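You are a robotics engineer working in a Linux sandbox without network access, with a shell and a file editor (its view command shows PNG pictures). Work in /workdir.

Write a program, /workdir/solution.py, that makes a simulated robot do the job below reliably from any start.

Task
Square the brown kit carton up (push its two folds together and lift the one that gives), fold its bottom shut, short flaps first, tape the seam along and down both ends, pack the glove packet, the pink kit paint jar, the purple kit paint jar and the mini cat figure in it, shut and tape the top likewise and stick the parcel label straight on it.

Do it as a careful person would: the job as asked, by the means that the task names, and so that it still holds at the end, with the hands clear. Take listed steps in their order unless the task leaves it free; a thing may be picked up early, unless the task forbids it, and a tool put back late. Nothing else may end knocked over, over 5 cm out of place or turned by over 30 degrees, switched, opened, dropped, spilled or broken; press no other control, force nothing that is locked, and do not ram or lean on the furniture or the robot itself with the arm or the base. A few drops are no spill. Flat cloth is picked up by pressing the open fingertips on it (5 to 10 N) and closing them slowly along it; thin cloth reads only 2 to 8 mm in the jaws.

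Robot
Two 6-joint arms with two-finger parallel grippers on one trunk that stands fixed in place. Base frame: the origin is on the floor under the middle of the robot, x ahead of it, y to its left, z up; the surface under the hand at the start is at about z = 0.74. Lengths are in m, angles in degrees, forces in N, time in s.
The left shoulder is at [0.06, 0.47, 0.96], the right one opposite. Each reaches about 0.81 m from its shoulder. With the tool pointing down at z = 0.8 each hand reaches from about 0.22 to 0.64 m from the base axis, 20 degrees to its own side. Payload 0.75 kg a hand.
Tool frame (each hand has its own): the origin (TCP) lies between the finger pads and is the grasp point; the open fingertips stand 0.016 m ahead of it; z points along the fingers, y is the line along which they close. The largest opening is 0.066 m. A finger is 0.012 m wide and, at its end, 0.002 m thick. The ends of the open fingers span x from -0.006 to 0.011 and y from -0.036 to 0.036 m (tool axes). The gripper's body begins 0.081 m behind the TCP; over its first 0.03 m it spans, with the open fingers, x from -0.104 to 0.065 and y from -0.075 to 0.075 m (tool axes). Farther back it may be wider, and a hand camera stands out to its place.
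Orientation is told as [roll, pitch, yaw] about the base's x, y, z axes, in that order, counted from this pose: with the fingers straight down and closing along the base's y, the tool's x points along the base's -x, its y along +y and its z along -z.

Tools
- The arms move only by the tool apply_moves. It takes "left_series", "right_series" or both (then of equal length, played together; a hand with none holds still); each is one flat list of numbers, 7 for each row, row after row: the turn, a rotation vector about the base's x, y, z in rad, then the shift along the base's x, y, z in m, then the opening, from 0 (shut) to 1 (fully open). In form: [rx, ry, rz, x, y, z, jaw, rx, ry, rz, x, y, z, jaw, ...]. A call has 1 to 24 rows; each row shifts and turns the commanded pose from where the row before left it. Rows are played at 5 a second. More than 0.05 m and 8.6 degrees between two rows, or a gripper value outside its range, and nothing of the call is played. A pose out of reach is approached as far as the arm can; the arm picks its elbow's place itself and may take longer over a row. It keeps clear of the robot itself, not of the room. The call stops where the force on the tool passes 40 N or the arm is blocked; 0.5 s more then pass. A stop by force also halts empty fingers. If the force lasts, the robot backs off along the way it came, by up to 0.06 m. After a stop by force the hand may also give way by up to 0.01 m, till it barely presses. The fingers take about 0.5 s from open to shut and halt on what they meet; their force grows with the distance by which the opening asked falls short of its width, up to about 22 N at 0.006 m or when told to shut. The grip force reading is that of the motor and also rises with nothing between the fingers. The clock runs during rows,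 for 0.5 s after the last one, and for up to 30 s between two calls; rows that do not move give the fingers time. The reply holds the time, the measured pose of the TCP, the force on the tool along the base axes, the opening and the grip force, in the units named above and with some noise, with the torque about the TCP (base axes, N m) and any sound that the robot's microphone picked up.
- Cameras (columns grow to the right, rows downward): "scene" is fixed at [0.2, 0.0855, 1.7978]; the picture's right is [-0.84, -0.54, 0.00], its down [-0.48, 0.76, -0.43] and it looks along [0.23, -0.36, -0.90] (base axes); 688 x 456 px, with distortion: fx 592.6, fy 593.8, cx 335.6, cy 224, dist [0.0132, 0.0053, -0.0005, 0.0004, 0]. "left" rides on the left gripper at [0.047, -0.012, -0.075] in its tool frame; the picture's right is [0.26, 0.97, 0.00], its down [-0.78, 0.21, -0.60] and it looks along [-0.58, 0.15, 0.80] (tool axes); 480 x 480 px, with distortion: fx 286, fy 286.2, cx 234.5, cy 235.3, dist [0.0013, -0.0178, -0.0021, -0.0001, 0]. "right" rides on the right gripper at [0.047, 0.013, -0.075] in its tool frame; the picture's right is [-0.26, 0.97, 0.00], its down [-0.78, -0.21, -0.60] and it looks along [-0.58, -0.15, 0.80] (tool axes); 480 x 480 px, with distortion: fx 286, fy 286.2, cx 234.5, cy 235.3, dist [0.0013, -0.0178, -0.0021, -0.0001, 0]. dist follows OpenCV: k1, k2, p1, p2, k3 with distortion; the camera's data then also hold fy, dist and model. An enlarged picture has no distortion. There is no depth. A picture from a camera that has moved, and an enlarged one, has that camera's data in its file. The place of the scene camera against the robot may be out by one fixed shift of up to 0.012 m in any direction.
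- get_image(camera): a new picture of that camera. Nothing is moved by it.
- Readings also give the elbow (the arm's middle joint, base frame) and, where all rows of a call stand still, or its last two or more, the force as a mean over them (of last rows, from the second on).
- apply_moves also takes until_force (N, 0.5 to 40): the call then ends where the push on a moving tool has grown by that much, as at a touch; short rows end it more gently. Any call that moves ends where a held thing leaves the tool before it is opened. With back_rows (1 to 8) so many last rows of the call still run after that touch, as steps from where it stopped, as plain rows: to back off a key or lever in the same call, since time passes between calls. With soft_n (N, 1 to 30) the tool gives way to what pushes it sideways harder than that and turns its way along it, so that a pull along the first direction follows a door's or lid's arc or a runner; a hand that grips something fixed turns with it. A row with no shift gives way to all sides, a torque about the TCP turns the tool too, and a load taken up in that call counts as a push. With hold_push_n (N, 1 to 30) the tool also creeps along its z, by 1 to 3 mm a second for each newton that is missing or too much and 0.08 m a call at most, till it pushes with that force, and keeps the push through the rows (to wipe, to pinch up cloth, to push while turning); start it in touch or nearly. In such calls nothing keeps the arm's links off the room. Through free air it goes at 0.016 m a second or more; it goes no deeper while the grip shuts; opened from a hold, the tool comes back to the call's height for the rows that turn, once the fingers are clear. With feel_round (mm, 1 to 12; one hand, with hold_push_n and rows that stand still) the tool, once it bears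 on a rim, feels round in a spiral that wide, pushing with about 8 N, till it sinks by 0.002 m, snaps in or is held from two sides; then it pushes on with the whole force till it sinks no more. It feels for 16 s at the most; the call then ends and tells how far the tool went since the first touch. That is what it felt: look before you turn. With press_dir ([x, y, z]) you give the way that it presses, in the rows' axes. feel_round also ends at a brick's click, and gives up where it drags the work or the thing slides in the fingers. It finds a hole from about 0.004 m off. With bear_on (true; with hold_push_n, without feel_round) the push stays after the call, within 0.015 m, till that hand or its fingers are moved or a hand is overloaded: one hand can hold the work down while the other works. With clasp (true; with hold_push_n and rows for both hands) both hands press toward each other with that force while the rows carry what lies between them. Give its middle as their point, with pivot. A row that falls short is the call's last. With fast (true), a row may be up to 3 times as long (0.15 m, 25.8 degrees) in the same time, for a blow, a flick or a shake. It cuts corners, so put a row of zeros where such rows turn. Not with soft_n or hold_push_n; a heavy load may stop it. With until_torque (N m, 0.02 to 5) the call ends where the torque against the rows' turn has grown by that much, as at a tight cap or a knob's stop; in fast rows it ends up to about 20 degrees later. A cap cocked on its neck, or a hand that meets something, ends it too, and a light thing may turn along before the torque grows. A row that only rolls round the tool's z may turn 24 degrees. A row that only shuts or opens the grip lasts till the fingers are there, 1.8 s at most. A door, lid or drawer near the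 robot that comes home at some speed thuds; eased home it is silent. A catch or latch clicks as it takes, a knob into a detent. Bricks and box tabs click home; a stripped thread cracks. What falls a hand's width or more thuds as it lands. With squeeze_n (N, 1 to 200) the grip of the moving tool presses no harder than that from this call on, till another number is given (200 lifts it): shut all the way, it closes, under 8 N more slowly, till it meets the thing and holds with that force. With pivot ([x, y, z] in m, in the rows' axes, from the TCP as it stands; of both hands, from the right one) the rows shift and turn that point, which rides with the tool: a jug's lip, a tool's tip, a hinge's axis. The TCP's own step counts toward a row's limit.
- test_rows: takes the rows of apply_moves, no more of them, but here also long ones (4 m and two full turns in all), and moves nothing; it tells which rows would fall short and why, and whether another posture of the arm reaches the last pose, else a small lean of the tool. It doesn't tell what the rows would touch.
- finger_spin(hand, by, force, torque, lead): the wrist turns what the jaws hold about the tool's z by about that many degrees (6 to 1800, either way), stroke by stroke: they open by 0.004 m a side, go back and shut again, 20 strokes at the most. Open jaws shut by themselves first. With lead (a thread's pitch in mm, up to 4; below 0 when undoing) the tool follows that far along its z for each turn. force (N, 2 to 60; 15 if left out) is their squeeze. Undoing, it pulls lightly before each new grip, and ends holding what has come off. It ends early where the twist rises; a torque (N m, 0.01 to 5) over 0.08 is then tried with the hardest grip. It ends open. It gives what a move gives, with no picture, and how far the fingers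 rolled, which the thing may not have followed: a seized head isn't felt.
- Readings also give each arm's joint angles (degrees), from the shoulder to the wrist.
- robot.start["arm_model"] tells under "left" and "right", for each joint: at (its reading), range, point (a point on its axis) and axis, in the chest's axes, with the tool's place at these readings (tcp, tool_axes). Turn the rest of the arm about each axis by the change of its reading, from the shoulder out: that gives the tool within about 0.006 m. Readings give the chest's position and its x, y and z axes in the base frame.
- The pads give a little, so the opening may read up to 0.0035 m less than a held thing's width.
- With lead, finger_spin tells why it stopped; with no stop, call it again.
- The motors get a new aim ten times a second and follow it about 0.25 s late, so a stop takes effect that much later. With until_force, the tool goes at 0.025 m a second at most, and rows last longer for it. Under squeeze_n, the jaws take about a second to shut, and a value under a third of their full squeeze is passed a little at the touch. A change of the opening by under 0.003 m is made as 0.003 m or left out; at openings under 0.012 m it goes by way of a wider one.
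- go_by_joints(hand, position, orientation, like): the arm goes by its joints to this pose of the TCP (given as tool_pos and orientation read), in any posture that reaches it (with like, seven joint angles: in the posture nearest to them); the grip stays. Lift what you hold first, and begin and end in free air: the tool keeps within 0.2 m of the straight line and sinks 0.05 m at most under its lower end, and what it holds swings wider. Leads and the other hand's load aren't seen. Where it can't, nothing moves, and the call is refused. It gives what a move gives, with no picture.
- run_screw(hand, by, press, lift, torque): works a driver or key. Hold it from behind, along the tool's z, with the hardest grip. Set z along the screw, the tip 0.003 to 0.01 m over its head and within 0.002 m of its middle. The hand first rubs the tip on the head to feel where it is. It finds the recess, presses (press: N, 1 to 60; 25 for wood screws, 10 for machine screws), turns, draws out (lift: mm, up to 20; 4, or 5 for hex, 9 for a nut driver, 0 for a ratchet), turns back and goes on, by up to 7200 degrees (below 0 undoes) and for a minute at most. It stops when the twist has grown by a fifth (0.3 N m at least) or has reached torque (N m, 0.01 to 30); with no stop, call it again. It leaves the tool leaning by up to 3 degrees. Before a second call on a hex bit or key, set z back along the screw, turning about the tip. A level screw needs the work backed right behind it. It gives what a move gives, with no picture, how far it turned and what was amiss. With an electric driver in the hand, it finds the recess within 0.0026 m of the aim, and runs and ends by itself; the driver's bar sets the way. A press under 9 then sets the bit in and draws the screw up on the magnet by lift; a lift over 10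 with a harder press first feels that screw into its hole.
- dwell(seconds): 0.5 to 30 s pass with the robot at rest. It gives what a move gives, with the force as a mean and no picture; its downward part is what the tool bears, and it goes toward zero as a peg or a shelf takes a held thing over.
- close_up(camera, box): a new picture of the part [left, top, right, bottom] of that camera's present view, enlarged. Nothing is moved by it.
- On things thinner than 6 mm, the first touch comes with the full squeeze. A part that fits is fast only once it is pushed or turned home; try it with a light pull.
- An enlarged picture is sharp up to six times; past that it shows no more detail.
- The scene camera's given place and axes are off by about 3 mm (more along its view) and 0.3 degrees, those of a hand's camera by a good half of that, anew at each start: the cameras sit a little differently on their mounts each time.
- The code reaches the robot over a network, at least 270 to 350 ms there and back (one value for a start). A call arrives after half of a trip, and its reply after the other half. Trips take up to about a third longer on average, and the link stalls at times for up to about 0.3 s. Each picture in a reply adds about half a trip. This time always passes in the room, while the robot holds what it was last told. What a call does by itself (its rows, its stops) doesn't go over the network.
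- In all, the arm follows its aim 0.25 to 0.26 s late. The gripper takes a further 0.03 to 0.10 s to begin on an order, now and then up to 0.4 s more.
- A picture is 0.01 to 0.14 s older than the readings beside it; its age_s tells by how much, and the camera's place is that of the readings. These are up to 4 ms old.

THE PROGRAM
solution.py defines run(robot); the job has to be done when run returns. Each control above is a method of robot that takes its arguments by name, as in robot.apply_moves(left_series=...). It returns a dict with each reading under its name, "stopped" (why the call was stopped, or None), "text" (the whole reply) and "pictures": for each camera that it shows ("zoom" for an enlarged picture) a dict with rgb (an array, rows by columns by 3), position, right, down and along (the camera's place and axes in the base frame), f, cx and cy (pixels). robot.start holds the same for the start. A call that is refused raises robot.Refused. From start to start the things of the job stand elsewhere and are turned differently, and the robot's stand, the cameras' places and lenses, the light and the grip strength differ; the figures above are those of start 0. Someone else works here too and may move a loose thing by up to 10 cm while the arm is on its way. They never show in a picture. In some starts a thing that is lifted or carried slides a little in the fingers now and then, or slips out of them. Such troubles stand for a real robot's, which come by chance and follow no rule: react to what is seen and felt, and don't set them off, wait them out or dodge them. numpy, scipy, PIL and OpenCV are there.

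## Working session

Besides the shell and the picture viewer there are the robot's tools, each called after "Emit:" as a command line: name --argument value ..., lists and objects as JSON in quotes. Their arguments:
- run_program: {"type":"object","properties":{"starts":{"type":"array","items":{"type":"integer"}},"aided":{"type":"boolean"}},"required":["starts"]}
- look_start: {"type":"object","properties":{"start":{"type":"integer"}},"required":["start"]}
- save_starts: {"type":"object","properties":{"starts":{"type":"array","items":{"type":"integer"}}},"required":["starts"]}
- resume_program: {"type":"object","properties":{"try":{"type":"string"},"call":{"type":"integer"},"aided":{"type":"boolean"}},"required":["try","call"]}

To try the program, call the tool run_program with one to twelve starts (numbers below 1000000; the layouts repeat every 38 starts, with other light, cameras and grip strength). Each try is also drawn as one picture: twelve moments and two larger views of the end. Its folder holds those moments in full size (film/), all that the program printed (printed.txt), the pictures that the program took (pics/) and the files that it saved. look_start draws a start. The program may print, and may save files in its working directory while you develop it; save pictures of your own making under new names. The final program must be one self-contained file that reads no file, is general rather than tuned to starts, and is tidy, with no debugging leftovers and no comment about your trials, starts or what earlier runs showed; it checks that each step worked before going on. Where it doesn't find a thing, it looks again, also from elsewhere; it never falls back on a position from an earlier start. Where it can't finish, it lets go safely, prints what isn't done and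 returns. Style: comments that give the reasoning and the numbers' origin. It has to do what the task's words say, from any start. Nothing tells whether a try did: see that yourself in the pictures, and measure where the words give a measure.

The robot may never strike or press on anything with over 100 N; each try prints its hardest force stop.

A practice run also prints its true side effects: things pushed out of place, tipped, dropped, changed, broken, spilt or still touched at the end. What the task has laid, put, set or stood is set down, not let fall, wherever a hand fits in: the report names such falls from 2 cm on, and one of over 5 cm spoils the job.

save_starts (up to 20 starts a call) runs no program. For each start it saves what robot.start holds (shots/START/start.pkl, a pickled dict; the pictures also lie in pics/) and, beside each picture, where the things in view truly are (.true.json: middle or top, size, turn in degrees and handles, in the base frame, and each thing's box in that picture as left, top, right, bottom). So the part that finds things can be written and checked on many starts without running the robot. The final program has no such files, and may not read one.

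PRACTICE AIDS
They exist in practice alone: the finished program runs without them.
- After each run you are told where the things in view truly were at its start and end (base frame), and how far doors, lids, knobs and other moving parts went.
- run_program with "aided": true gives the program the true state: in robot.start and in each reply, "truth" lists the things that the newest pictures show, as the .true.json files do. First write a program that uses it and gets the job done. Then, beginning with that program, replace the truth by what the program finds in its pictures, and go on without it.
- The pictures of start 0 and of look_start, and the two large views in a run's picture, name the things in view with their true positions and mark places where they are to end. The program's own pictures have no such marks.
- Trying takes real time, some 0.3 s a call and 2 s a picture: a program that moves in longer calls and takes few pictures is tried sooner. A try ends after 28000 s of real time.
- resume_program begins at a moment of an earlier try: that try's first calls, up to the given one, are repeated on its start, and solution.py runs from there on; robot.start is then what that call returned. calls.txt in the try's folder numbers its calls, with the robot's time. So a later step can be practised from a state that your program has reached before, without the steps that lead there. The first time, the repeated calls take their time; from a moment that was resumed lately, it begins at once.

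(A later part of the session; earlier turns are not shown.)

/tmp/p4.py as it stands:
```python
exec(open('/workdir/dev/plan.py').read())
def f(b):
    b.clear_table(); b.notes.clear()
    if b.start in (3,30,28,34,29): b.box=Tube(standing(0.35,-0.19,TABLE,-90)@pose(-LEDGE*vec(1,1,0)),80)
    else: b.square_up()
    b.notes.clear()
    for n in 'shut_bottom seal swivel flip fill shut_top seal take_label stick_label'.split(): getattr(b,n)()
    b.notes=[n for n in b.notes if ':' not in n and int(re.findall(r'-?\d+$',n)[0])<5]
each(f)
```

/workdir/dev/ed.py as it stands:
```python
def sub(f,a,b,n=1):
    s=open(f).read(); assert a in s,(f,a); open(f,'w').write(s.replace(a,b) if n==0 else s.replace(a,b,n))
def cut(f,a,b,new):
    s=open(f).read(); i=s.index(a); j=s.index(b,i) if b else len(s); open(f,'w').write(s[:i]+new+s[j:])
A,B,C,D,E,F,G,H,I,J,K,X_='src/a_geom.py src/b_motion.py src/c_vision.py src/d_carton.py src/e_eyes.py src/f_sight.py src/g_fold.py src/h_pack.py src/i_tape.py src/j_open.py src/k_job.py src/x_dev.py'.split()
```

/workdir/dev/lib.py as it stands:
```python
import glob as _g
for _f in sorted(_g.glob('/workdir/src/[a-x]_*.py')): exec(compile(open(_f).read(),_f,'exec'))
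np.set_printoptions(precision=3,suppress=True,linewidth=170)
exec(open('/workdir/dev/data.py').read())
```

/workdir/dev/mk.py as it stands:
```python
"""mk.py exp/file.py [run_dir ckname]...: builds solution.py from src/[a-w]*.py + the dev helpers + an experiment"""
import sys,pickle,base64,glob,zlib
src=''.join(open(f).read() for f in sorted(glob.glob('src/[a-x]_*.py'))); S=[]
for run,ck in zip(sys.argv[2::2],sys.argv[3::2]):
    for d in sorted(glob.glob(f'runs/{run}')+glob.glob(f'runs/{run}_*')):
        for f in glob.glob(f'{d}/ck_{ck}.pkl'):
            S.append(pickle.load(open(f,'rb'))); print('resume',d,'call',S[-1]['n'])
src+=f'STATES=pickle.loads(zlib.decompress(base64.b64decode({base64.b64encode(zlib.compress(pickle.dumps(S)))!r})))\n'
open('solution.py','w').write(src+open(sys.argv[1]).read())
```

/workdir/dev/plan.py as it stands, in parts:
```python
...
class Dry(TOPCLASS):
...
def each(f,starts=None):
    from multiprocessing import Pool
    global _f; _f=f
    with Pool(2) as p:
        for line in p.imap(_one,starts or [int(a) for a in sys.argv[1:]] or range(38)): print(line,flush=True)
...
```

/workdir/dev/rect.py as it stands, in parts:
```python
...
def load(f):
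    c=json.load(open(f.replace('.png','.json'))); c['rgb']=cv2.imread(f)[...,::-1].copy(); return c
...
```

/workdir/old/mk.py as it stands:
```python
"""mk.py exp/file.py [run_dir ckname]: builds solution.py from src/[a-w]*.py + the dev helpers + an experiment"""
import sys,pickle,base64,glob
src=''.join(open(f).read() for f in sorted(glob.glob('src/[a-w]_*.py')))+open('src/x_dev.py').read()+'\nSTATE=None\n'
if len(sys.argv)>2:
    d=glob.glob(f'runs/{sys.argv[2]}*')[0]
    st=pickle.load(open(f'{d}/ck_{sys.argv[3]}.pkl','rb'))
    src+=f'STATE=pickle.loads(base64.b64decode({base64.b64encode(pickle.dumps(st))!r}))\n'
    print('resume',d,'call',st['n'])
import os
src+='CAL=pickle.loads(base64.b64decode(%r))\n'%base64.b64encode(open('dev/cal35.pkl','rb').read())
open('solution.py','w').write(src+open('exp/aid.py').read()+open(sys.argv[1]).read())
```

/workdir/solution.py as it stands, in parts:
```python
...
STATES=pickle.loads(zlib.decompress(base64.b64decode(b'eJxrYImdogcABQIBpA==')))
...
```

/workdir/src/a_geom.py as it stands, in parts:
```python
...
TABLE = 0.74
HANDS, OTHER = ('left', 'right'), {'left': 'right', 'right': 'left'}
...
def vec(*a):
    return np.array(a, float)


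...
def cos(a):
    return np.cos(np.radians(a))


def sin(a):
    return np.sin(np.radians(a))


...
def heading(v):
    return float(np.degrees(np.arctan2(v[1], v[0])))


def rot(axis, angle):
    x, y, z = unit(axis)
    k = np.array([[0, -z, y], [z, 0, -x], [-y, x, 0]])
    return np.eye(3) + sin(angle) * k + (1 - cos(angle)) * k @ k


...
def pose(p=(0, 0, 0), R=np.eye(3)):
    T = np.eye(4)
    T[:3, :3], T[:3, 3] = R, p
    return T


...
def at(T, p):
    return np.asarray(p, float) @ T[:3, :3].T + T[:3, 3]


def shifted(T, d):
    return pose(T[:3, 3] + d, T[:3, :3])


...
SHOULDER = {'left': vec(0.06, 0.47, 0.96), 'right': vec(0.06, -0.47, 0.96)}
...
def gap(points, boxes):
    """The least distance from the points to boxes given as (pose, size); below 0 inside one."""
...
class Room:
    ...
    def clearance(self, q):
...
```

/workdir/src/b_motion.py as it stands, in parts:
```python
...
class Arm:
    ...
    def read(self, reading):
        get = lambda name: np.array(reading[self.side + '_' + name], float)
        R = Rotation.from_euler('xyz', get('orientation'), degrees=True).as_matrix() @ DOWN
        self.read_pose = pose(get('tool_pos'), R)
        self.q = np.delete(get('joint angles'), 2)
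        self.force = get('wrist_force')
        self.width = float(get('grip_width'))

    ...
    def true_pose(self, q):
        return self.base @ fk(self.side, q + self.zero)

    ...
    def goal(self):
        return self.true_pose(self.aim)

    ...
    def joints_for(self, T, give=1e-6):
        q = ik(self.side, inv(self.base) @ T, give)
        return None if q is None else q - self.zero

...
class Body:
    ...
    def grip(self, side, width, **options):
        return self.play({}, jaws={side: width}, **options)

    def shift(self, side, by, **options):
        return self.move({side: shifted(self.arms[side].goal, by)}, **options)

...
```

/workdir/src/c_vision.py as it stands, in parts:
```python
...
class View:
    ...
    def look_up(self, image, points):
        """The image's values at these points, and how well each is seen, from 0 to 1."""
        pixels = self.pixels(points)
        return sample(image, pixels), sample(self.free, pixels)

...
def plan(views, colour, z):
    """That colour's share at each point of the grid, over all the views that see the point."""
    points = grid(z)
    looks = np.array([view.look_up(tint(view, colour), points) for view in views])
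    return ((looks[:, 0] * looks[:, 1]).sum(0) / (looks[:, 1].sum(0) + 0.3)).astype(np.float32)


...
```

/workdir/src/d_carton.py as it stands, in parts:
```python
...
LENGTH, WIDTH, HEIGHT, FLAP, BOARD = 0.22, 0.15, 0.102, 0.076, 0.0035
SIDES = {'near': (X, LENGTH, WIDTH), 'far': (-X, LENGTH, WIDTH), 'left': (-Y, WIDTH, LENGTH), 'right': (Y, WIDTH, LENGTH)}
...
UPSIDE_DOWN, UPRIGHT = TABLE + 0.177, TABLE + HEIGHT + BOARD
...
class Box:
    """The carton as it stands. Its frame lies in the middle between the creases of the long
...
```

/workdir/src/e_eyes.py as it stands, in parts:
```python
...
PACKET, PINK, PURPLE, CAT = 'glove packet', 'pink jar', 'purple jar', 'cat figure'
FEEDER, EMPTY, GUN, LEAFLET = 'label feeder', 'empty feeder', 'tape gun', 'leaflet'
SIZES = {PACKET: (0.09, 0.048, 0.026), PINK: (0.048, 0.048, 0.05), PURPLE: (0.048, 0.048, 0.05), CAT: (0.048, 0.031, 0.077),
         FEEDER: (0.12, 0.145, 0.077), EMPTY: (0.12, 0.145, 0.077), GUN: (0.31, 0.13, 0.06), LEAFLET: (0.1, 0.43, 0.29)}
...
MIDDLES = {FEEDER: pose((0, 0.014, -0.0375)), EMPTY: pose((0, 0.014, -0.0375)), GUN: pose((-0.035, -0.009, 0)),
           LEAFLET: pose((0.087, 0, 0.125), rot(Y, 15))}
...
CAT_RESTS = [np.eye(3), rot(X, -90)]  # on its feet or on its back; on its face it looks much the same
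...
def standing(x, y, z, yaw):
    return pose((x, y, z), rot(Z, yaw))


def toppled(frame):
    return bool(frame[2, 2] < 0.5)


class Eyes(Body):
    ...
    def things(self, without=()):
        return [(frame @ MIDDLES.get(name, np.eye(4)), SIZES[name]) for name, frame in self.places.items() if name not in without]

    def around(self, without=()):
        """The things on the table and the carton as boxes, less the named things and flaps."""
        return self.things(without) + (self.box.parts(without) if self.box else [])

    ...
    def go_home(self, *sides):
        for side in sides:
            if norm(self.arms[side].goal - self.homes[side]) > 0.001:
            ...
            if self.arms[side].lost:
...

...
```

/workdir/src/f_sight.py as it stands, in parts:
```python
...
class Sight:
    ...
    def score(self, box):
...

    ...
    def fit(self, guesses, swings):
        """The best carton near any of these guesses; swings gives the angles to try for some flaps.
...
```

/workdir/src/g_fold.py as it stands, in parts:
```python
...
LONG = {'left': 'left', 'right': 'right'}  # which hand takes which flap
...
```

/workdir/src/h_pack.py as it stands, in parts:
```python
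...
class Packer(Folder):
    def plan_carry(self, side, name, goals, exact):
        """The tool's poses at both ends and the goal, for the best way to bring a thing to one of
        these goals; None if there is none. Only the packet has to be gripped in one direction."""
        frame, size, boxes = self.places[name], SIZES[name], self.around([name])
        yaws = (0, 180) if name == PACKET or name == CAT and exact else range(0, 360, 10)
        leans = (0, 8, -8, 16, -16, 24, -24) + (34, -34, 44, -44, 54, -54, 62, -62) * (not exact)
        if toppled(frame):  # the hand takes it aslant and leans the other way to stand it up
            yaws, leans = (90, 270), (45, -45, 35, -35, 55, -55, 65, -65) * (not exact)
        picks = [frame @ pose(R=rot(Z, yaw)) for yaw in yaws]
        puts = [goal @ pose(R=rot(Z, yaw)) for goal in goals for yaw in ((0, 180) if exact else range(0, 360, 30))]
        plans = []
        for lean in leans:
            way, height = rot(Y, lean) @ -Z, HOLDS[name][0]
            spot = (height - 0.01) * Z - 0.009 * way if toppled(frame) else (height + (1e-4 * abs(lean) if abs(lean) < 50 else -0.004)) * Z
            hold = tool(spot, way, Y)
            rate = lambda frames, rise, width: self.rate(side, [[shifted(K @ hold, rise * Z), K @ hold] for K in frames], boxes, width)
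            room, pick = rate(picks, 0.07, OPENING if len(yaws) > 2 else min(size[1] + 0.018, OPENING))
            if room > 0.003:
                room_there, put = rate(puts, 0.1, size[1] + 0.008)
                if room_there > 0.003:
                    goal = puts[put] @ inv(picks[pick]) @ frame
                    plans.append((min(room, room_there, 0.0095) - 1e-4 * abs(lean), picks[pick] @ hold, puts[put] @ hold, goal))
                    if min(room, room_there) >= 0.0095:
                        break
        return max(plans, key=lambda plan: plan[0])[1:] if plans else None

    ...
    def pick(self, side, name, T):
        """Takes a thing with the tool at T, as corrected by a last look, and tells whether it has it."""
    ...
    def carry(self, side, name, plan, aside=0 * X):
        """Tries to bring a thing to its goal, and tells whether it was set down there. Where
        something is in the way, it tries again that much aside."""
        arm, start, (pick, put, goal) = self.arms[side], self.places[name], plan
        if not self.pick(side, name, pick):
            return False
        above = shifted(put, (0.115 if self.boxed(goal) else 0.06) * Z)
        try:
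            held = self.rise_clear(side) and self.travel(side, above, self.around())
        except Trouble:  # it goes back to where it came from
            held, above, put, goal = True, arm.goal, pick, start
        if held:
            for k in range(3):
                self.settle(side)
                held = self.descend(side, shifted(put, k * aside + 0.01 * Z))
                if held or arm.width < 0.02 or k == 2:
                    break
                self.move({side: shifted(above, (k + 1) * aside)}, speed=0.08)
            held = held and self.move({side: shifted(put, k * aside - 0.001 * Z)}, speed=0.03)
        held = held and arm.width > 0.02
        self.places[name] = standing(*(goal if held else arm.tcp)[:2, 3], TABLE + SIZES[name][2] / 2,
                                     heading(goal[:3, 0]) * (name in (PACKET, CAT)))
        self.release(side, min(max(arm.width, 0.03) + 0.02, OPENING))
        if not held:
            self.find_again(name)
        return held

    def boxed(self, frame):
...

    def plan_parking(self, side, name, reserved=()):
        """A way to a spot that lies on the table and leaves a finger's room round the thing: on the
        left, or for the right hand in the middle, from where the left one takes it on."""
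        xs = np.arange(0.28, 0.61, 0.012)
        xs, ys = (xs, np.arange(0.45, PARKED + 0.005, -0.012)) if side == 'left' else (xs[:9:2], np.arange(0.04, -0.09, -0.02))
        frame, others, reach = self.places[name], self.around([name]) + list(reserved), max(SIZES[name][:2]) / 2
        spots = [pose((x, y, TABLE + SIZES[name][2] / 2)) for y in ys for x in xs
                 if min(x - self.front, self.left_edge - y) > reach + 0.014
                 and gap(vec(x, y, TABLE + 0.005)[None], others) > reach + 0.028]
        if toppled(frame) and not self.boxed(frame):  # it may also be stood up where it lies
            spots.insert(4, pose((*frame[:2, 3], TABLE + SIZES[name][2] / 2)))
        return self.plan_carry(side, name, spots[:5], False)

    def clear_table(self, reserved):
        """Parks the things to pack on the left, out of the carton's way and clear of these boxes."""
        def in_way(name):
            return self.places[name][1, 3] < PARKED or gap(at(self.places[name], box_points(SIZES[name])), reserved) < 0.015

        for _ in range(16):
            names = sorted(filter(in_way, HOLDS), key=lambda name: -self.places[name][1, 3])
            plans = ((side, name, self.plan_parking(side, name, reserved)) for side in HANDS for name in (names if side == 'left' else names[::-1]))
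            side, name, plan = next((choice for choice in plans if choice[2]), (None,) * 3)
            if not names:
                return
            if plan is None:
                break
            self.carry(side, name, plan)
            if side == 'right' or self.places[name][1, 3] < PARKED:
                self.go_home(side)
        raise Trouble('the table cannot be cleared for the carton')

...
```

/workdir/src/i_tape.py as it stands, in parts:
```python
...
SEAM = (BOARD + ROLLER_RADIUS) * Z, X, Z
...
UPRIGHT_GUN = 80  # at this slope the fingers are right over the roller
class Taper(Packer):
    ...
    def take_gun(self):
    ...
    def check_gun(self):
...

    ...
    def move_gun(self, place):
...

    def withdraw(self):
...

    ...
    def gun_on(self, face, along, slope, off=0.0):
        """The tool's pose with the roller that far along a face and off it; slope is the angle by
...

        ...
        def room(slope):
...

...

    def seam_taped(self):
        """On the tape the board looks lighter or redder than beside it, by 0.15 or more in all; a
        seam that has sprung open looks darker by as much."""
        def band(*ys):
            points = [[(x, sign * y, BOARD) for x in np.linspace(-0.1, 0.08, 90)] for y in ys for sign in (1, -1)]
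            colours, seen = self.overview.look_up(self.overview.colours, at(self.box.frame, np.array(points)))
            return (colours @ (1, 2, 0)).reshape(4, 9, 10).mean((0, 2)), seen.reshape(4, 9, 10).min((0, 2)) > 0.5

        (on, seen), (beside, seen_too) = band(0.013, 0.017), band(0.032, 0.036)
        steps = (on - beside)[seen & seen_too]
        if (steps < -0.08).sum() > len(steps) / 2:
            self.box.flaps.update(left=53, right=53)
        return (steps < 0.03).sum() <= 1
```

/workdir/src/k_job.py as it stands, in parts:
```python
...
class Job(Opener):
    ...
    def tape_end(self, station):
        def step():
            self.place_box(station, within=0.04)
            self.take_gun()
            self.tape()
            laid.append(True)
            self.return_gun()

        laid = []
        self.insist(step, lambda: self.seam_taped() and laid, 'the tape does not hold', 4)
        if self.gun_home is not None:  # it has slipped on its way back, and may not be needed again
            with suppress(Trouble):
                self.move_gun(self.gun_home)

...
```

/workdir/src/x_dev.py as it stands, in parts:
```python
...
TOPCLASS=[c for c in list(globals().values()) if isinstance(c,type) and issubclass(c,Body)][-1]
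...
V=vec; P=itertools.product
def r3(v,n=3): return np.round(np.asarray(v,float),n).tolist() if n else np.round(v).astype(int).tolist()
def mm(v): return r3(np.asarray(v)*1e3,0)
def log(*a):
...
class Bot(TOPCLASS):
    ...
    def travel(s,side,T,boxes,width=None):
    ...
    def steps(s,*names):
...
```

```bash
cd /workdir; cat > /tmp/e2.py <<'E'
exec(open('dev/ed.py').read())
cut(I,'''    def seam_taped(self):''',None,'''    def seam_taped(self):
        """A seam that has sprung open fits the picture better with its flaps ajar, by 0.35 or more; a shut
        one by 0.17 at the most. On the tape the board looks lighter or redder than beside it."""
        def band(*ys):
            points = [[(x, sign * y, BOARD) for x in np.linspace(-0.1, 0.08, 90)] for y in ys for sign in (1, -1)]
            colours, seen = self.overview.look_up(self.overview.colours, at(self.box.frame, np.array(points)))
            return (colours @ (1, 2, 0)).reshape(4, 9, 10).mean((0, 2)), seen.reshape(4, 9, 10).min((0, 2)) > 0.5

        sight, ajar = self.sight(self.overview), copy(self.box)
        ajar.flaps = dict(ajar.flaps, left=53, right=53)
        ajar = sight.fit([ajar], {})
        if sight.score(ajar) > sight.score(self.box) + 0.26:
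            self.box = ajar
        (on, seen), (beside, seen_too) = band(0.013, 0.017), band(0.032, 0.036)
        return min(self.box.flaps[name] for name in LONG) > 75 and ((on - beside)[seen & seen_too] < 0.03).sum() <= 1
''')
sub(K,"lambda: self.seam_taped() and laid,","lambda: laid and self.seam_taped(),")
E
python3 /tmp/e2.py; tail -3 src/i_tape.py | cat -A | cut -c1-60 | tail -3; printf '\n\n' >> src/i_tape.py; head -3 src/j_open.py | cut -c1-80; cat dev/p4.py; cat /tmp/q9.py; grep -n 'carry\|AGAIN\|TROUB' runs/118_start30/log.txt | cut -c1-200; grep -n "cat\| R \[" runs/119_start30/log.txt | cut -c1-170 | head -60
```

```text
            self.box = ajar$
        (on, seen), (beside, seen_too) = band(0.013, 0.017),
        return min(self.box.flaps[name] for name in LONG) > 
# ---------------------------------------------------------------- squaring the 
# Pushed from both folds the flat carton only tilts, so its lower layer is held 
# below juts out 3.5 mm beyond the short one above, and the left fingertip press
exec(open('/workdir/dev/plan.py').read())
def f(b):
    b.make_room(); b.square_up(); b.notes.clear()
    for n in 'shut_bottom seal swivel flip fill shut_top seal take_label stick_label put_back'.split(): getattr(b,n)()
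    b.notes=[n for n in b.notes if n[:2]=='L:' or ':' not in n and int(re.findall(r'-?\d+$',n)[0])<5]
each(f)
exec(open('/workdir/dev/plan.py').read())
def f(b):
    out=[]
    rng=np.random.default_rng(b.start)
    for k in range(14):
        while True:
            p=V(rng.uniform(b.front+0.04,0.6),rng.uniform(-0.15,min(0.4,b.left_edge-0.04)),TABLE+0.0155)
            if gap(p[None],b.around([CAT]))>0.045: break
        b.places[CAT]=standing(*p,rng.uniform(0,360))@pose(R=CAT_RESTS[1])
        r=[h for h in HANDS if b.plan_parking(h,CAT)]; out.append(r[0][0] if r else f"-{mm(p[:2])}")
    return ' '.join(out)
each(f)
3:109 AGAIN cat figure [339, 49, 756] [1, -1, 4]
5:109 carry left cat  False [532, 330, 778] lean 0
6:TROUBLE make_room Trouble('the table cannot be cleared for the carton') make_room>clear_table 
1:flat [472, -192, 740] h-104.4 a2.0 gauge [1, 2, 0] 0.2 edges 0.228 0.368 labe[0, -1, 0] tape? pink[1, 0] purp[2, -2] glov[1, -2, 0] cat [-1, -1, 1]
4:73 >clear_table>carry>pick>travel R [512, -133, 879] [-0.01, -0.0, -1.0] w56 [516, -130, 778] -91.0 0
5:74 >clear_table>carry>pick>settle R [518, -130, 876] [0.01, 0.0, -1.0] w56 [516, -130, 778] -91.0 0
6:75 >clear_table>carry>pick>settle R [516, -130, 873] [-0.0, -0.0, -1.0] w56 [516, -130, 778] -91.0 0
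7:76 >clear_table>carry>pick>settle R [514, -130, 872] [-0.01, -0.0, -1.0] w56 [516, -130, 778] -91.0 0
8:78 ke_room>clear_table>carry>pick R [517, -128, 853] [-0.0, 0.0, -1.0] w56 [516, -130, 778] -91.0 0
9:79 >clear_table>carry>pick>settle R [520, -134, 846] [0.0, -0.01, -1.0] w56 [516, -130, 778] -91.0 0
10:80 >clear_table>carry>pick>settle R [516, -131, 846] [-0.01, -0.0, -1.0] w56 [516, -130, 778] -91.0 0
11:81 >clear_table>carry>pick>settle R [516, -130, 850] [-0.01, 0.0, -1.0] w56 [516, -130, 778] -91.0 0
12:82 clear_table>carry>pick>descend R [517, -129, 813] [0.0, 0.01, -1.0] w56 [516, -130, 778] -91.0 0
13:83 able>carry>pick>descend>settle R [518, -132, 805] [0.0, -0.01, -1.0] w56 [516, -130, 778] -91.0 0
14:84 om>clear_table>carry>pick>grip R [519, -132, 805] [0.01, -0.01, -1.0] w32 [517, -132, 779] -92.0 0
15:85 m>clear_table>carry>pick>shift R [517, -134, 869] [-0.0, -0.02, -1.0] w32 [515, -133, 842] -92.0 1
16:86 _room>clear_table>carry>travel R [283, 22, 871] [0.01, 0.0, -1.0] w32 [281, 21, 846] -52.0 1
17:87 _room>clear_table>carry>settle R [277, 19, 863] [-0.01, -0.0, -1.0] w32 [275, 18, 838] -52.0 2
18:88 _room>clear_table>carry>settle R [280, 18, 864] [0.0, -0.01, -1.0] w32 [278, 18, 839] -52.0 1
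19:89 _room>clear_table>carry>settle R [278, 20, 866] [-0.0, -0.0, -1.0] w32 [277, 19, 841] -52.0 1
20:90 room>clear_table>carry>descend R [278, 21, 819] [-0.01, 0.01, -1.0] w32 [276, 21, 795] -52.0 2
21:91 ear_table>carry>descend>settle R [280, 20, 815] [0.0, 0.0, -1.0] w32 [278, 20, 790] -52.0 1
22:92 make_room>clear_table>carry R [281, 19, 803] [0.01, -0.0, -1.0] w32 [279, 19, 779] -52.0 1
23:93 clear_table>carry>release>grip R [280, 19, 803] [0.01, -0.0, -1.0] w43 [278, 19, 778] -52.0 0
24:94 lear_table>carry>release>shift R [279, 19, 806] [0.0, -0.01, -1.0] w43 [278, 19, 778] -52.0 0
25:95 clear_table>carry>release>grip R [279, 19, 808] [0.0, -0.01, -1.0] w52 [278, 19, 778] -52.0 0
26:96 lear_table>carry>release>shift R [278, 18, 914] [0.0, -0.02, -1.0] w52 [278, 19, 778] -52.0 0
27:111 AGAIN cat figure [282, 18, 778] [4, -1, 7]
28:111 check cat  None [4, -1, 7]
29:111 carry left cat  False [532, 330, 778] lean 0
30:129 make_room>push_feeder>travel R [541, -65, 855] [0.22, 0.67, -0.7] w66 [525, 328, 778] 4.0 0
31:131 make_room>push_feeder>settle R [545, -66, 851] [0.23, 0.68, -0.7] w66 [525, 328, 778] 4.0 0
32:132 make_room>push_feeder>settle R [543, -68, 849] [0.22, 0.67, -0.71] w66 [525, 328, 778] 4.0 0
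33:133 make_room>push_feeder>settle R [542, -67, 847] [0.22, 0.67, -0.71] w66 [525, 328, 778] 4.0 0
34:134 make_room>push_feeder R [542, -66, 790] [0.22, 0.67, -0.71] w66 [525, 328, 778] 4.0 0
35:135 make_room>push_feeder>trace R [530, -45, 790] [0.22, 0.67, -0.71] w66 [525, 328, 778] 4.0 0
36:136 make_room>push_feeder>trace R [536, -42, 790] [0.26, 0.65, -0.71] w66 [525, 328, 778] 4.0 0
37:137 make_room>push_feeder>trace R [522, -17, 788] [0.28, 0.64, -0.71] w66 [525, 328, 778] 4.0 0
38:138 make_room>push_feeder>trace R [501, 17, 788] [0.29, 0.64, -0.71] w66 [525, 328, 778] 4.0 0
39:139 make_room>push_feeder>trace R [481, 43, 790] [0.28, 0.64, -0.71] w66 [525, 328, 778] 4.0 0
40:140 make_room>push_feeder>trace R [461, 71, 789] [0.27, 0.65, -0.71] w66 [525, 328, 778] 4.0 0
41:141 make_room>push_feeder>trace R [443, 96, 789] [0.26, 0.65, -0.71] w66 [525, 328, 778] 4.0 0
42:142 make_room>push_feeder>trace R [433, 116, 790] [0.27, 0.65, -0.71] w66 [525, 328, 778] 4.0 0
43:143 make_room>push_feeder>trace R [424, 121, 789] [0.26, 0.65, -0.72] w66 [525, 328, 778] 4.0 0
44:144 make_room>push_feeder>trace R [422, 121, 787] [0.25, 0.65, -0.72] w66 [525, 328, 778] 4.0 0
45:145 make_room>push_feeder>trace R [421, 119, 786] [0.24, 0.65, -0.72] w66 [525, 328, 778] 4.0 0
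46:146 make_room>push_feeder R [522, -34, 828] [0.22, 0.66, -0.72] w66 [525, 328, 778] 4.0 0
```

```bash
cd /workdir; sed -n 1,8p runs/118_start30/log.txt | cut -c1-220; cut -c1-110 runs/118_start30/moves.txt | tail -14; cat > /tmp/g4.py <<'E'
exec(open('/workdir/dev/lib.py').read())
for f in sorted(glob.glob('runs/118_start30/shot_*.pkl')):
    s=pickle.load(open(f,'rb')); t=[t for t in s['truth'] or [] if 'cat' in t['name']]
    if int(f[-8:-4])>70: print(f[-8:-4],s['cam'],s['tag'][-30:],t and (mm(t[0]['centre']),t[0]['yaw'],t[0]['tilt']))
E
python3 /tmp/g4.py; sed -n 150,279p src/a_geom.py
```

```text
flat [472, -191, 740] h-104.4 a2.0 gauge [2, 3, 0] 0.2 edges 0.228 0.368 labe[1, -1, 0] tape? pink[0, 0] purp[2, -2] glov[1, -1, 0] cat [0, -1, 1]
35 ROOM (0.19, 0)
109 AGAIN cat figure [339, 49, 756] [1, -1, 4]
109 check cat  None [1, -1, 4]
109 carry left cat  False [532, 330, 778] lean 0
TROUBLE make_room Trouble('the table cannot be cleared for the carton') make_room>clear_table 
56 make_room>clear_table>carry>pick L[-2, 0, 3]w66.0 R[-2, -1, 1]w66.0 [472, -191, 740] h-104.4 a2.0
60 make_room>clear_table>carry>pick>descend L[-2, -1, 1]w66.0 R[-2, -1, 1]w66.0 [472, -191, 740] h-104.4 a2.0
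63 make_room>clear_table>carry>pick>shift L[-1, 1, -11]w46.8 R[-2, -1, 1]w66.0 [472, -191, 740] h-104.4 a2.0
66 make_room>clear_table>carry>descend L[1, 2, 1]w46.1 R[-3, -1, 1]w66.0 [472, -191, 740] h-104.4 a2.0
69 make_room>clear_table>carry L[3, -4, 4]w46.1 R[-3, -1, 1]w66.0 [472, -191, 740] h-104.4 a2.0
71 make_room>clear_table>carry>release>shift L[3, -3, 2]w57.1 R[-3, -1, 1]w66.0 [472, -191, 740] h-104.4 a2.0
73 make_room>clear_table>carry>release>shift L[0, -2, 0]w66.0 R[-3, -1, 1]w66.0 [472, -191, 740] h-104.4 a2.0
79 make_room>clear_table>carry>pick L[1, -2, 4]w66.0 R[-1, -2, 3]w56.0 [472, -191, 740] h-104.4 a2.0
82 make_room>clear_table>carry>pick>descend L[0, -3, 4]w66.0 R[1, 0, 1]w56.0 [472, -191, 740] h-104.4 a2.0
84 make_room>clear_table>carry>pick>shift L[1, -3, 6]w66.0 R[-1, -1, -8]w31.3 [472, -191, 740] h-104.4 a2.0
87 make_room>clear_table>carry>descend L[1, -3, 6]w66.0 R[-1, -3, -1]w31.3 [472, -191, 740] h-104.3 a2.0
90 make_room>clear_table>carry L[1, -3, 7]w66.0 R[0, -1, 0]w31.3 [472, -191, 740] h-104.3 a2.0
92 make_room>clear_table>carry>release>shift L[1, -3, 7]w66.0 R[0, -1, -5]w42.3 [472, -191, 740] h-104.3 a2.0
94 make_room>clear_table>carry>release>shift L[1, -3, 8]w66.0 R[-2, 1, -5]w51.3 [472, -191, 745] h-104.0 tilt3
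0078 right r_table>carry>pick>check_place ([515, -133, 778], -91.0, 0)
0098 left r_table>carry>pick>check_place ([337, 47, 754], -94.0, 87)
0100 scene k_place>find_again>look_closer ([337, 47, 754], -94.0, 87)
0102 left d_again>look_closer>look_round ([337, 47, 754], -94.0, 87)
0104 left d_again>look_closer>look_round ([337, 47, 754], -94.0, 87)
0106 left d_again>look_closer>look_round ([337, 47, 754], -94.0, 87)
0108 left d_again>look_closer>look_round ([337, 47, 754], -94.0, 87)
0110 scene  ([337, 47, 754], -94.0, 87)
    c = np.clip((w @ w - UPPER_ARM ** 2 - FOREARM ** 2) / (2 * UPPER_ARM * FOREARM), -1, 0.97)
    lean = heading([w[2], out]) - heading([UPPER_ARM + FOREARM * c, FOREARM * np.sqrt(1 - c * c)])
    lean = min(lean, HIGHEST[1] + CRANK - 1e-6)
    fore = vec(w[2] - UPPER_ARM * cos(lean), out - UPPER_ARM * sin(lean))
    pitch = heading(fore) % 360
    M = (rot(Z, heading(w)) @ rot(Y, pitch)).T @ T[:3, :3]
    wrist = heading(M[:, 2]), np.degrees(np.arccos(np.clip(M[2, 2], -1, 1))), heading([-M[2, 0], M[2, 1]])
    q = vec(heading(w), lean - CRANK, pitch - lean + CRANK, *wrist) * MIRROR[side]
    return q if abs(norm(fore) - FOREARM) < give and (q >= LOWEST).all() and (q <= HIGHEST).all() else None


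# ---------------------------------------------------------------- room to move
# The hand is taken as points on a few solids, measured in the scene camera's pictures and
# checked against the gripper's given size. Everything else is taken as boxes.


def solid(near, far, step=0.009):
    """Points on the skin between two rectangles (z, x from, x to, y from, y to) across the tool."""
    points = []
    count = int(abs(near[0] - far[0]) / step) + 2
    for k, (z, x0, x1, y0, y1) in enumerate(np.linspace(near, far, count)):
        xs, ys = (np.linspace(a, b, int(abs(b - a) / step) + 2) for a, b in ((x0, x1), (y0, y1)))
        points += [(x, y, z) for x in xs for y in ys if k in (0, count - 1) or x in (x0, x1) or y in (y0, y1)]
    return np.array(points)


FINGER = np.vstack([solid((0.016, -0.0015, 0.008, 0, 0.002), (-0.04, -0.023, 0.022, 0, 0.022)),
                    solid((-0.048, -0.023, 0.022, 0, 0.023), (-0.081, -0.022, 0.014, 0, 0.028), 0.014)])
PALM = np.vstack([solid((-0.081, -0.028, 0.01, -0.075, 0.075), (-0.106, -0.028, 0.01, -0.075, 0.075), 0.012),
                  solid((-0.083, -0.035, 0.02, -0.03, 0.03), (-0.2, -0.025, 0.025, -0.03, 0.03), 0.018),
                  solid((-0.097, -0.104, -0.075, -0.022, 0.022), (-0.135, -0.095, -0.03, -0.022, 0.022), 0.014)])
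LENS = solid((-0.072, 0.043, 0.06, 0.005, 0.024), (-0.092, 0.04, 0.065, 0.005, 0.024), 0.01)
LINK_RADIUS = 0.045


def hand_points(side, width):
    """The gripper in the tool's frame, with the fingers that far apart."""
    finger = FINGER + Y * width / 2
    return np.vstack([finger, finger * vec(1, -1, 1), PALM, LENS * vec(1, 1 if side == 'right' else -1, 1)])


def link_points(side, q):
    """Points along the middle of the upper arm and the forearm."""
    _, elbow, wrist, _ = links(side, q)
    return np.vstack([np.linspace(SHOULDER[side], elbow, 7), np.linspace(elbow, wrist, 10)])


def gap(points, boxes):
    """The least distance from the points to boxes given as (pose, size); below 0 inside one."""
    least = 0.1
    middle = points.mean(0)
    spread = np.sqrt(((points - middle) ** 2).sum(1).max())
    for T, size in boxes:
        half = np.asarray(size) / 2
        if (np.abs((middle - T[:3, 3]) @ T[:3, :3]) - half).max() - spread < least:
            d = np.abs((points - T[:3, 3]) @ T[:3, :3]) - half
            d = d[d.max(1) < max(least, 0)]
            if len(d):
                least = min(least, (np.linalg.norm(np.maximum(d, 0), axis=1) + np.minimum(d.max(1), 0)).min())
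    return least


def slack(side, q):
    """How far an arm is from stretching, from its joints' ends and from a straight wrist, where
    it would have to whirl. One degree counts as 2 mm."""
    stretch = norm(links(side, q)[2] - SHOULDER[side])
    return min(0.595 - stretch, 0.002 * min(np.minimum(q - LOWEST, HIGHEST - q).min(), q[4] - 8))


# The table, at its largest, and the arms' platform.
FURNITURE = [(pose((0.65, 0, TABLE - 0.1)), (1.0, 3.0, 0.2)), (pose((-0.04, 0, 0.635)), (0.446, 1.3, 0.4))]


class Room:
    """What one arm has to keep clear of: the furniture, some boxes and the other arm."""

    def __init__(self, arm, other, boxes, width, beside=None):
        self.arm, self.boxes = arm, FURNITURE + list(boxes)
        self.points = np.vstack([hand_points(arm.side, width), arm.load])
        track = [other.aim] if beside is None else [other.joints_for(T) for T in beside]
        points = np.vstack([hand_points(other.side, other.width), other.load])
        self.hand = cKDTree(np.vstack([at(other.true_pose(q), points) for q in track]))
        self.limb = cKDTree(np.vstack([link_points(other.side, q + other.zero) for q in track]))

    def clearance(self, q):
        points = at(self.arm.true_pose(q), self.points)
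        limb = link_points(self.arm.side, q + self.arm.zero)
        near = lambda tree, some: tree.query(some, distance_upper_bound=0.15)[0].min()
        # Both arms may be out of place, so they keep 8 mm more from each other than from things.
        arms = min(near(self.hand, points[::4]), near(self.limb, limb) - 2 * LINK_RADIUS,
                   min(near(self.limb, points[::4]), near(self.hand, limb)) - LINK_RADIUS) - 0.008
        return min(arms, gap(points, self.boxes), gap(limb[4:], self.boxes) - LINK_RADIUS)

    def route(self, start, goal):
        """Joint angles to pass on the way, found by growing a random tree from either end."""
        ends = [(q, self.clearance(q)) for q in (start, goal)]

        def free(a, b):
            count = int(np.abs(b - a).max() / 2.5) + 2
            for k in sorted(range(1, count + 1), key=lambda k: -(k & -k)):
                q = a + (b - a) * k / count
                # 25 mm in the open, less where the way begins or ends close to something.
                need = min([0.025] + [had - 0.003 + 0.001 * np.abs(q - end).max() for end, had in ends])
                if self.clearance(q) < need:
                    return False
            return True

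        if free(start, goal):
            return [goal]
        random = np.random.default_rng(0)
        trees = [[start]], [[goal]]
        for n in range(400):
            scatter = min(6 + n / 4, 35)
            via = start + (goal - start) * random.uniform(-0.1, 1.1)
            via = via + scatter * (random.normal(size=6) * vec(0.6, 0.6, 0.6, 1, 1, 1) - vec(0, 0.6, 0, 0, 0, 0))
            via = np.clip(via, np.maximum(LOWEST, vec(-175, -80, 20, -175, 12, -175)), HIGHEST - 5)
            if self.clearance(via) < 0.025:
                continue
            joined = []
            for tree in trees:
                nearest = sorted(tree[1:], key=lambda way: np.abs(way[-1] - via).sum())[:2]
                joined.append(next((way for way in tree[:1] + nearest if free(way[-1], via)), None))
            if all(way is not None for way in joined):
                return joined[0][1:] + [via] + joined[1][::-1]
            for tree, way in zip(trees, joined):
                if way is not None:
                    tree.append(way + [via])
        raise Trouble(f'the {self.arm.side} hand finds no free way')
```

```bash
cd /workdir; cat > /tmp/e3.py <<'E'
exec(open('dev/ed.py').read())
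sub(H,'''        if toppled(frame):  # the hand takes it aslant and leans the other way to stand it up
            yaws, leans = (90, 270), (45, -45, 35, -35, 55, -55, 65, -65) * (not exact)
        picks = [frame @ pose(R=rot(Z, yaw)) for yaw in yaws]
        puts = [goal @ pose(R=rot(Z, yaw)) for goal in goals for yaw in ((0, 180) if exact else range(0, 360, 30))]
''','''        turns = (0, 180) if exact else range(0, 360, 30)
        if any(map(toppled, goals)):
            yaws, turns, leans = (90, 270), (90, 270), (90, -90, 105, -105, 75, -75, 120, -120)
        elif toppled(frame):  # the hand takes it aslant and leans the other way to stand it up
            yaws, leans = (90, 270), (45, -45, 35, -35, 55, -55, 65, -65) * (not exact)
        picks = [frame @ pose(R=rot(Z, yaw)) for yaw in yaws]
        puts = [goal @ pose(R=rot(Z, turn)) for goal in goals for turn in turns]
''')
sub(H,'''        self.places[name] = standing(*(goal if held else arm.tcp)[:2, 3], TABLE + SIZES[name][2] / 2,
                                     heading(goal[:3, 0]) * (name in (PACKET, CAT)))
''','''        self.places[name] = goal if held and toppled(goal) else standing(
            *(goal if held else arm.tcp)[:2, 3], TABLE + SIZES[name][2] / 2, heading(goal[:3, 0]) * (name in (PACKET, CAT)))
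''')
sub(H,'''        if toppled(frame) and not self.boxed(frame):  # it may also be stood up where it lies
            spots.insert(4, pose((*frame[:2, 3], TABLE + SIZES[name][2] / 2)))
        return self.plan_carry(side, name, spots[:5], False)
''','''        if not toppled(frame):
            return self.plan_carry(side, name, spots[:5], False)
        # A toppled cat may be stood up where it lies, or else first be laid with its head toward the left shoulder.
        here = [pose((*frame[:2, 3], TABLE + SIZES[name][2] / 2))] * (not self.boxed(frame))
        lying = [standing(x, y, TABLE + SIZES[name][1] / 2, heading(SHOULDER['left'] - (x, y, 0)) - 90) @ pose(R=CAT_RESTS[1])
                 for x, y, _ in (spot[:3, 3] for spot in spots) if x > 0.34 and gap(vec(x, y, TABLE + 0.03)[None], others) > 0.08]
        return self.plan_carry(side, name, spots[:4] + here, False) or self.plan_carry(side, name, lying[:5], False)
''')
E
python3 /tmp/e3.py; cat > /tmp/q9.py <<'E'
exec(open('/workdir/dev/plan.py').read())
def f(b):
    out=[]
    rng=np.random.default_rng(b.start)
    for k in range(10):
        while True:
            p=V(rng.uniform(b.front+0.04,0.6),rng.uniform(-0.15,min(0.4,b.left_edge-0.04)),TABLE+0.0155)
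            if gap(p[None],b.around([CAT]))>0.045: break
        b.places[CAT]=standing(*p,rng.uniform(0,360))@pose(R=CAT_RESTS[1]); s=''
        for n in range(4):
            h,pl=next(((h,pl) for h in HANDS for pl in [b.plan_parking(h,CAT)] if pl),(None,None))
            if not pl: s+=f"-{mm(b.places[CAT][:2,3])}"; break
            s+=h[0]; b.places[CAT]=pl[2]
            if not toppled(pl[2]): break
        else: s+='LOOP'
        out.append(s)
    return ' '.join(out)
each(f)
E
OMP_NUM_THREADS=1 python3 /tmp/q9.py 0 3 5 8 12 15 20 22 26 30 33 36
```

```text
0  llllLOOP l -[509, -65] l llllLOOP l l llllLOOP l l [0 calls 0 rows 3s]
3  -[533, 156] l l l l l l -[513, 230] llllLOOP l [0 calls 0 rows 3s]
5  llllLOOP llllLOOP -[449, -1] l l l l l llllLOOP l [0 calls 0 rows 3s]
8  l l r llllLOOP l llllLOOP l llllLOOP l r [0 calls 0 rows 3s]
12  llllLOOP l l -[579, -14] l l llllLOOP llllLOOP l l [0 calls 0 rows 3s]
15  l -[583, -140] l l llllLOOP l l l l l [0 calls 0 rows 3s]
20  l l l l llllLOOP l l llllLOOP -[595, 9] l [0 calls 0 rows 3s]
22  l llllLOOP l l l l l llllLOOP l l [0 calls 0 rows 3s]
26  l llllLOOP llllLOOP -[567, -18] l l l l llllLOOP llllLOOP [0 calls 0 rows 3s]
30  l r l -[561, -76] l l l llllLOOP llllLOOP l [0 calls 0 rows 2s]
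33  l l l l l llllLOOP llllLOOP l l llllLOOP [0 calls 0 rows 3s]
36  l l l l l l l l l ll [0 calls 0 rows 2s]
```

```bash
cd /workdir; cat > /tmp/q10.py <<'E'
exec(open('/workdir/dev/plan.py').read())
b=Dry(0); b.places={}; b.box=None; b.left_edge=0.57
for d in (0.28,0.33,0.38,0.43,0.48,0.53,0.58,0.63,0.68):
    p=SHOULDER['left']+d*V(cos(-35),sin(-35),0); p[2]=TABLE+0.0155; row=''
    for rel in range(0,360,20):
        b.places[CAT]=standing(*p,145+rel-90)@pose(R=CAT_RESTS[1])
        row+=' #'[bool(b.plan_carry('left',CAT,[pose((*p[:2],TABLE+0.0385))],False))]
        row+=' +'[bool(b.plan_carry('left',CAT,[pose((0.45,0.25,TABLE+0.0385))],False))]+'|'
    print(d,row)
E
OMP_NUM_THREADS=1 python3 /tmp/q10.py
```

```text
0.28   |  |  |  |#+|#+|#+|#+|#+|#+|#+|#+|#+|#+|#+|#+|#+|  |
0.33   |#+|#+|#+|#+|#+|#+|#+|#+|#+|#+|#+|#+|#+|#+|#+|#+|#+|
0.38   |#+|#+|#+|#+|#+|#+|#+|#+|#+|#+|#+|#+|#+|#+|#+|#+|#+|
0.43   |#+|#+|#+|#+|#+|#+|#+|#+|#+|#+|#+|#+|#+|#+|#+|#+|#+|
0.48 #+|#+|#+|#+|#+|#+|#+|#+|#+|#+|#+|#+|#+|#+|#+|#+|#+|#+|
0.53 #+|#+|#+|#+|#+|#+|  |  |  |  |  |  |  |#+|#+|#+|#+|#+|
0.58 #+|#+|#+|#+|#+|  |  |  |  |  |  |  |  |  |#+|#+|#+|#+|
0.63 #+|#+|#+|#+|  |  |  |  |  |  |  |  |  |  |  |#+|#+|#+|
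0.68 #+|#+|#+|  |  |  |  |  |  |  |  |  |  |  |  |  |#+|#+|
```

```bash
cd /workdir; cat > /tmp/e4.py <<'E'
exec(open('dev/ed.py').read())
cut(H,'''        # A toppled cat may be stood up where''','''    def clear_table''','''        # A toppled cat may be stood up where it lies. Where the hand can't get at its head for that, it is
        # first laid elsewhere, across the left arm's reach.
        here = [pose((*frame[:2, 3], TABLE + SIZES[name][2] / 2))] * (not self.boxed(frame))
        lying = [standing(*spot[:2], TABLE + SIZES[name][1] / 2, heading(spot - SHOULDER['left']) + turn) @ pose(R=CAT_RESTS[1])
                 for spot in (spot[:3, 3] for spot in spots) if gap(spot[None], others) > 0.07 for turn in (20, 160)]
        return self.plan_carry(side, name, spots[:4] + here, False) or self.plan_carry(side, name, lying[:10], False)

''')
E
python3 /tmp/e4.py; OMP_NUM_THREADS=1 python3 /tmp/q9.py 0 3 5 8 12 15 20 22 26 30 33 36
```

```text
0  ll l rl l ll l l ll l l [0 calls 0 rows 3s]
3  -[533, 156] l l l l l l -[513, 230] ll l [0 calls 0 rows 3s]
5  ll ll -[449, -1] l l l l l ll l [0 calls 0 rows 3s]
8  l l r ll l ll l ll l r [0 calls 0 rows 3s]
12  ll l l -[579, -14] l l ll ll l l [0 calls 0 rows 3s]
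15  l rl l l ll l l l l l [0 calls 0 rows 3s]
20  l l l l ll l l ll -[595, 9] l [0 calls 0 rows 3s]
22  l ll l l l l l ll l l [0 calls 0 rows 3s]
26  l ll ll -[567, -18] l l l l ll ll [0 calls 0 rows 3s]
30  l ll l -[561, -76] l l l ll ll l [0 calls 0 rows 2s]
33  l l l l l ll ll l l ll [0 calls 0 rows 3s]
36  l l l l l l l l l ll [0 calls 0 rows 3s]
```

```bash
cd /workdir; cat > exp/h2.py <<'E'
class B2(Bot):
    def tr_(s,key):
        t=s.now.get(key); return t and (mm(at(s.gauge,V(*t['centre']))),t['yaw'],t['tilt'])
    def find_again(s,name):
        TOPCLASS.find_again(s,name); K=s.places[name]
        log(s.n,'AGAIN',name,mm((K@MIDDLES.get(name,np.eye(4)))[:3,3]),round(heading(K[:3,0])),r3(K[2,:3],1),'true',s.tr_({GUN:'red tape gun',CAT:'mini cat figure'}.get(name,'')))
    def tip_gun(s): log(s.n,'tip'); TOPCLASS.tip_gun(s)
def run(robot):
    b=B2(robot,STATES); b.steps('survey'); rng=np.random.default_rng(int(abs(robot.start['left_tool_pos'][0])*1e5))
    try:
        b.clear_table([])
        for k in range(2):
            spots=[pose((rng.uniform(0.3,0.55),rng.uniform(-0.05,0.3),TABLE+0.0385)) for _ in range(60)]
            spots=[K for K in spots if gap(K[:3,3][None],b.things([CAT]))>0.09][:3]
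            plan=b.plan_carry('left',CAT,spots,False)
            if not plan or not b.pick('left',CAT,plan[0]): break
            b.travel('left',shifted(plan[1],0.09*Z),b.around()); b.grip('left',0.05,rest=2); b.left.load=np.zeros((0,3)); b.places[CAT]=plan[2]; b.shift('left',0.03*Z); b.find_again(CAT)
            for n in range(5):
                if not toppled(b.places[CAT]): break
                h,pl=next(((h,pl) for h in HANDS for pl in [b.plan_parking(h,CAT)] if pl),(None,None))
                if not pl: log('no plan'); break
                r=b.carry(h,CAT,pl); b.go_home(h); log(b.n,'cat',h,'lying' if toppled(pl[2]) else 'up',r,b.tr_('mini cat figure'))
            if toppled(b.places[CAT]): break
    except Trouble as e: log('trouble',e); b.left.load=np.zeros((0,3)); b.places.setdefault(CAT,pose((0.4,0.5,0.76)))
    flat=b.box; box=Box(standing(0.36,-0.115,UPRIGHT,125)); box.flaps.update(dict.fromkeys(SIDES,90))
    try:
        for k in range(3):
            b.take_gun(); b.box=box; q0=b.right.joints_for(shifted(b.gun_on(SEAM,0.1,UPRIGHT_GUN),0.045*Z)); b.box=flat
            q1=b.right.joints_for(shifted(b.gun_home@b.hold,0.07*Z),0.005); sh=rng.uniform(0.4,0.75); q=q0+(q1-q0)*sh
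            for up in (0,0.03,0.06,0.09):
                T=shifted(b.right.true_pose(q),up*Z); qq=b.right.joints_for(T)
                if qq is not None and b.room('right',b.around()).clearance(qq)>0.015: break
            b.travel('right',T,b.around()); b.grip('right',0.05,rest=3); b.shift('right',0.04*Z); b.grip('right',0,rest=3); log(b.n,'DROP',round(sh,2),mm(T[:3,3]))
            with suppress(Trouble): b.check_gun()
            b.withdraw(); b.move_gun(b.gun_home); log(b.n,'BACK')
    except Trouble as e: log('trouble',e)
E
python3 dev/mk.py exp/h2.py
```

```text
(no output)
```

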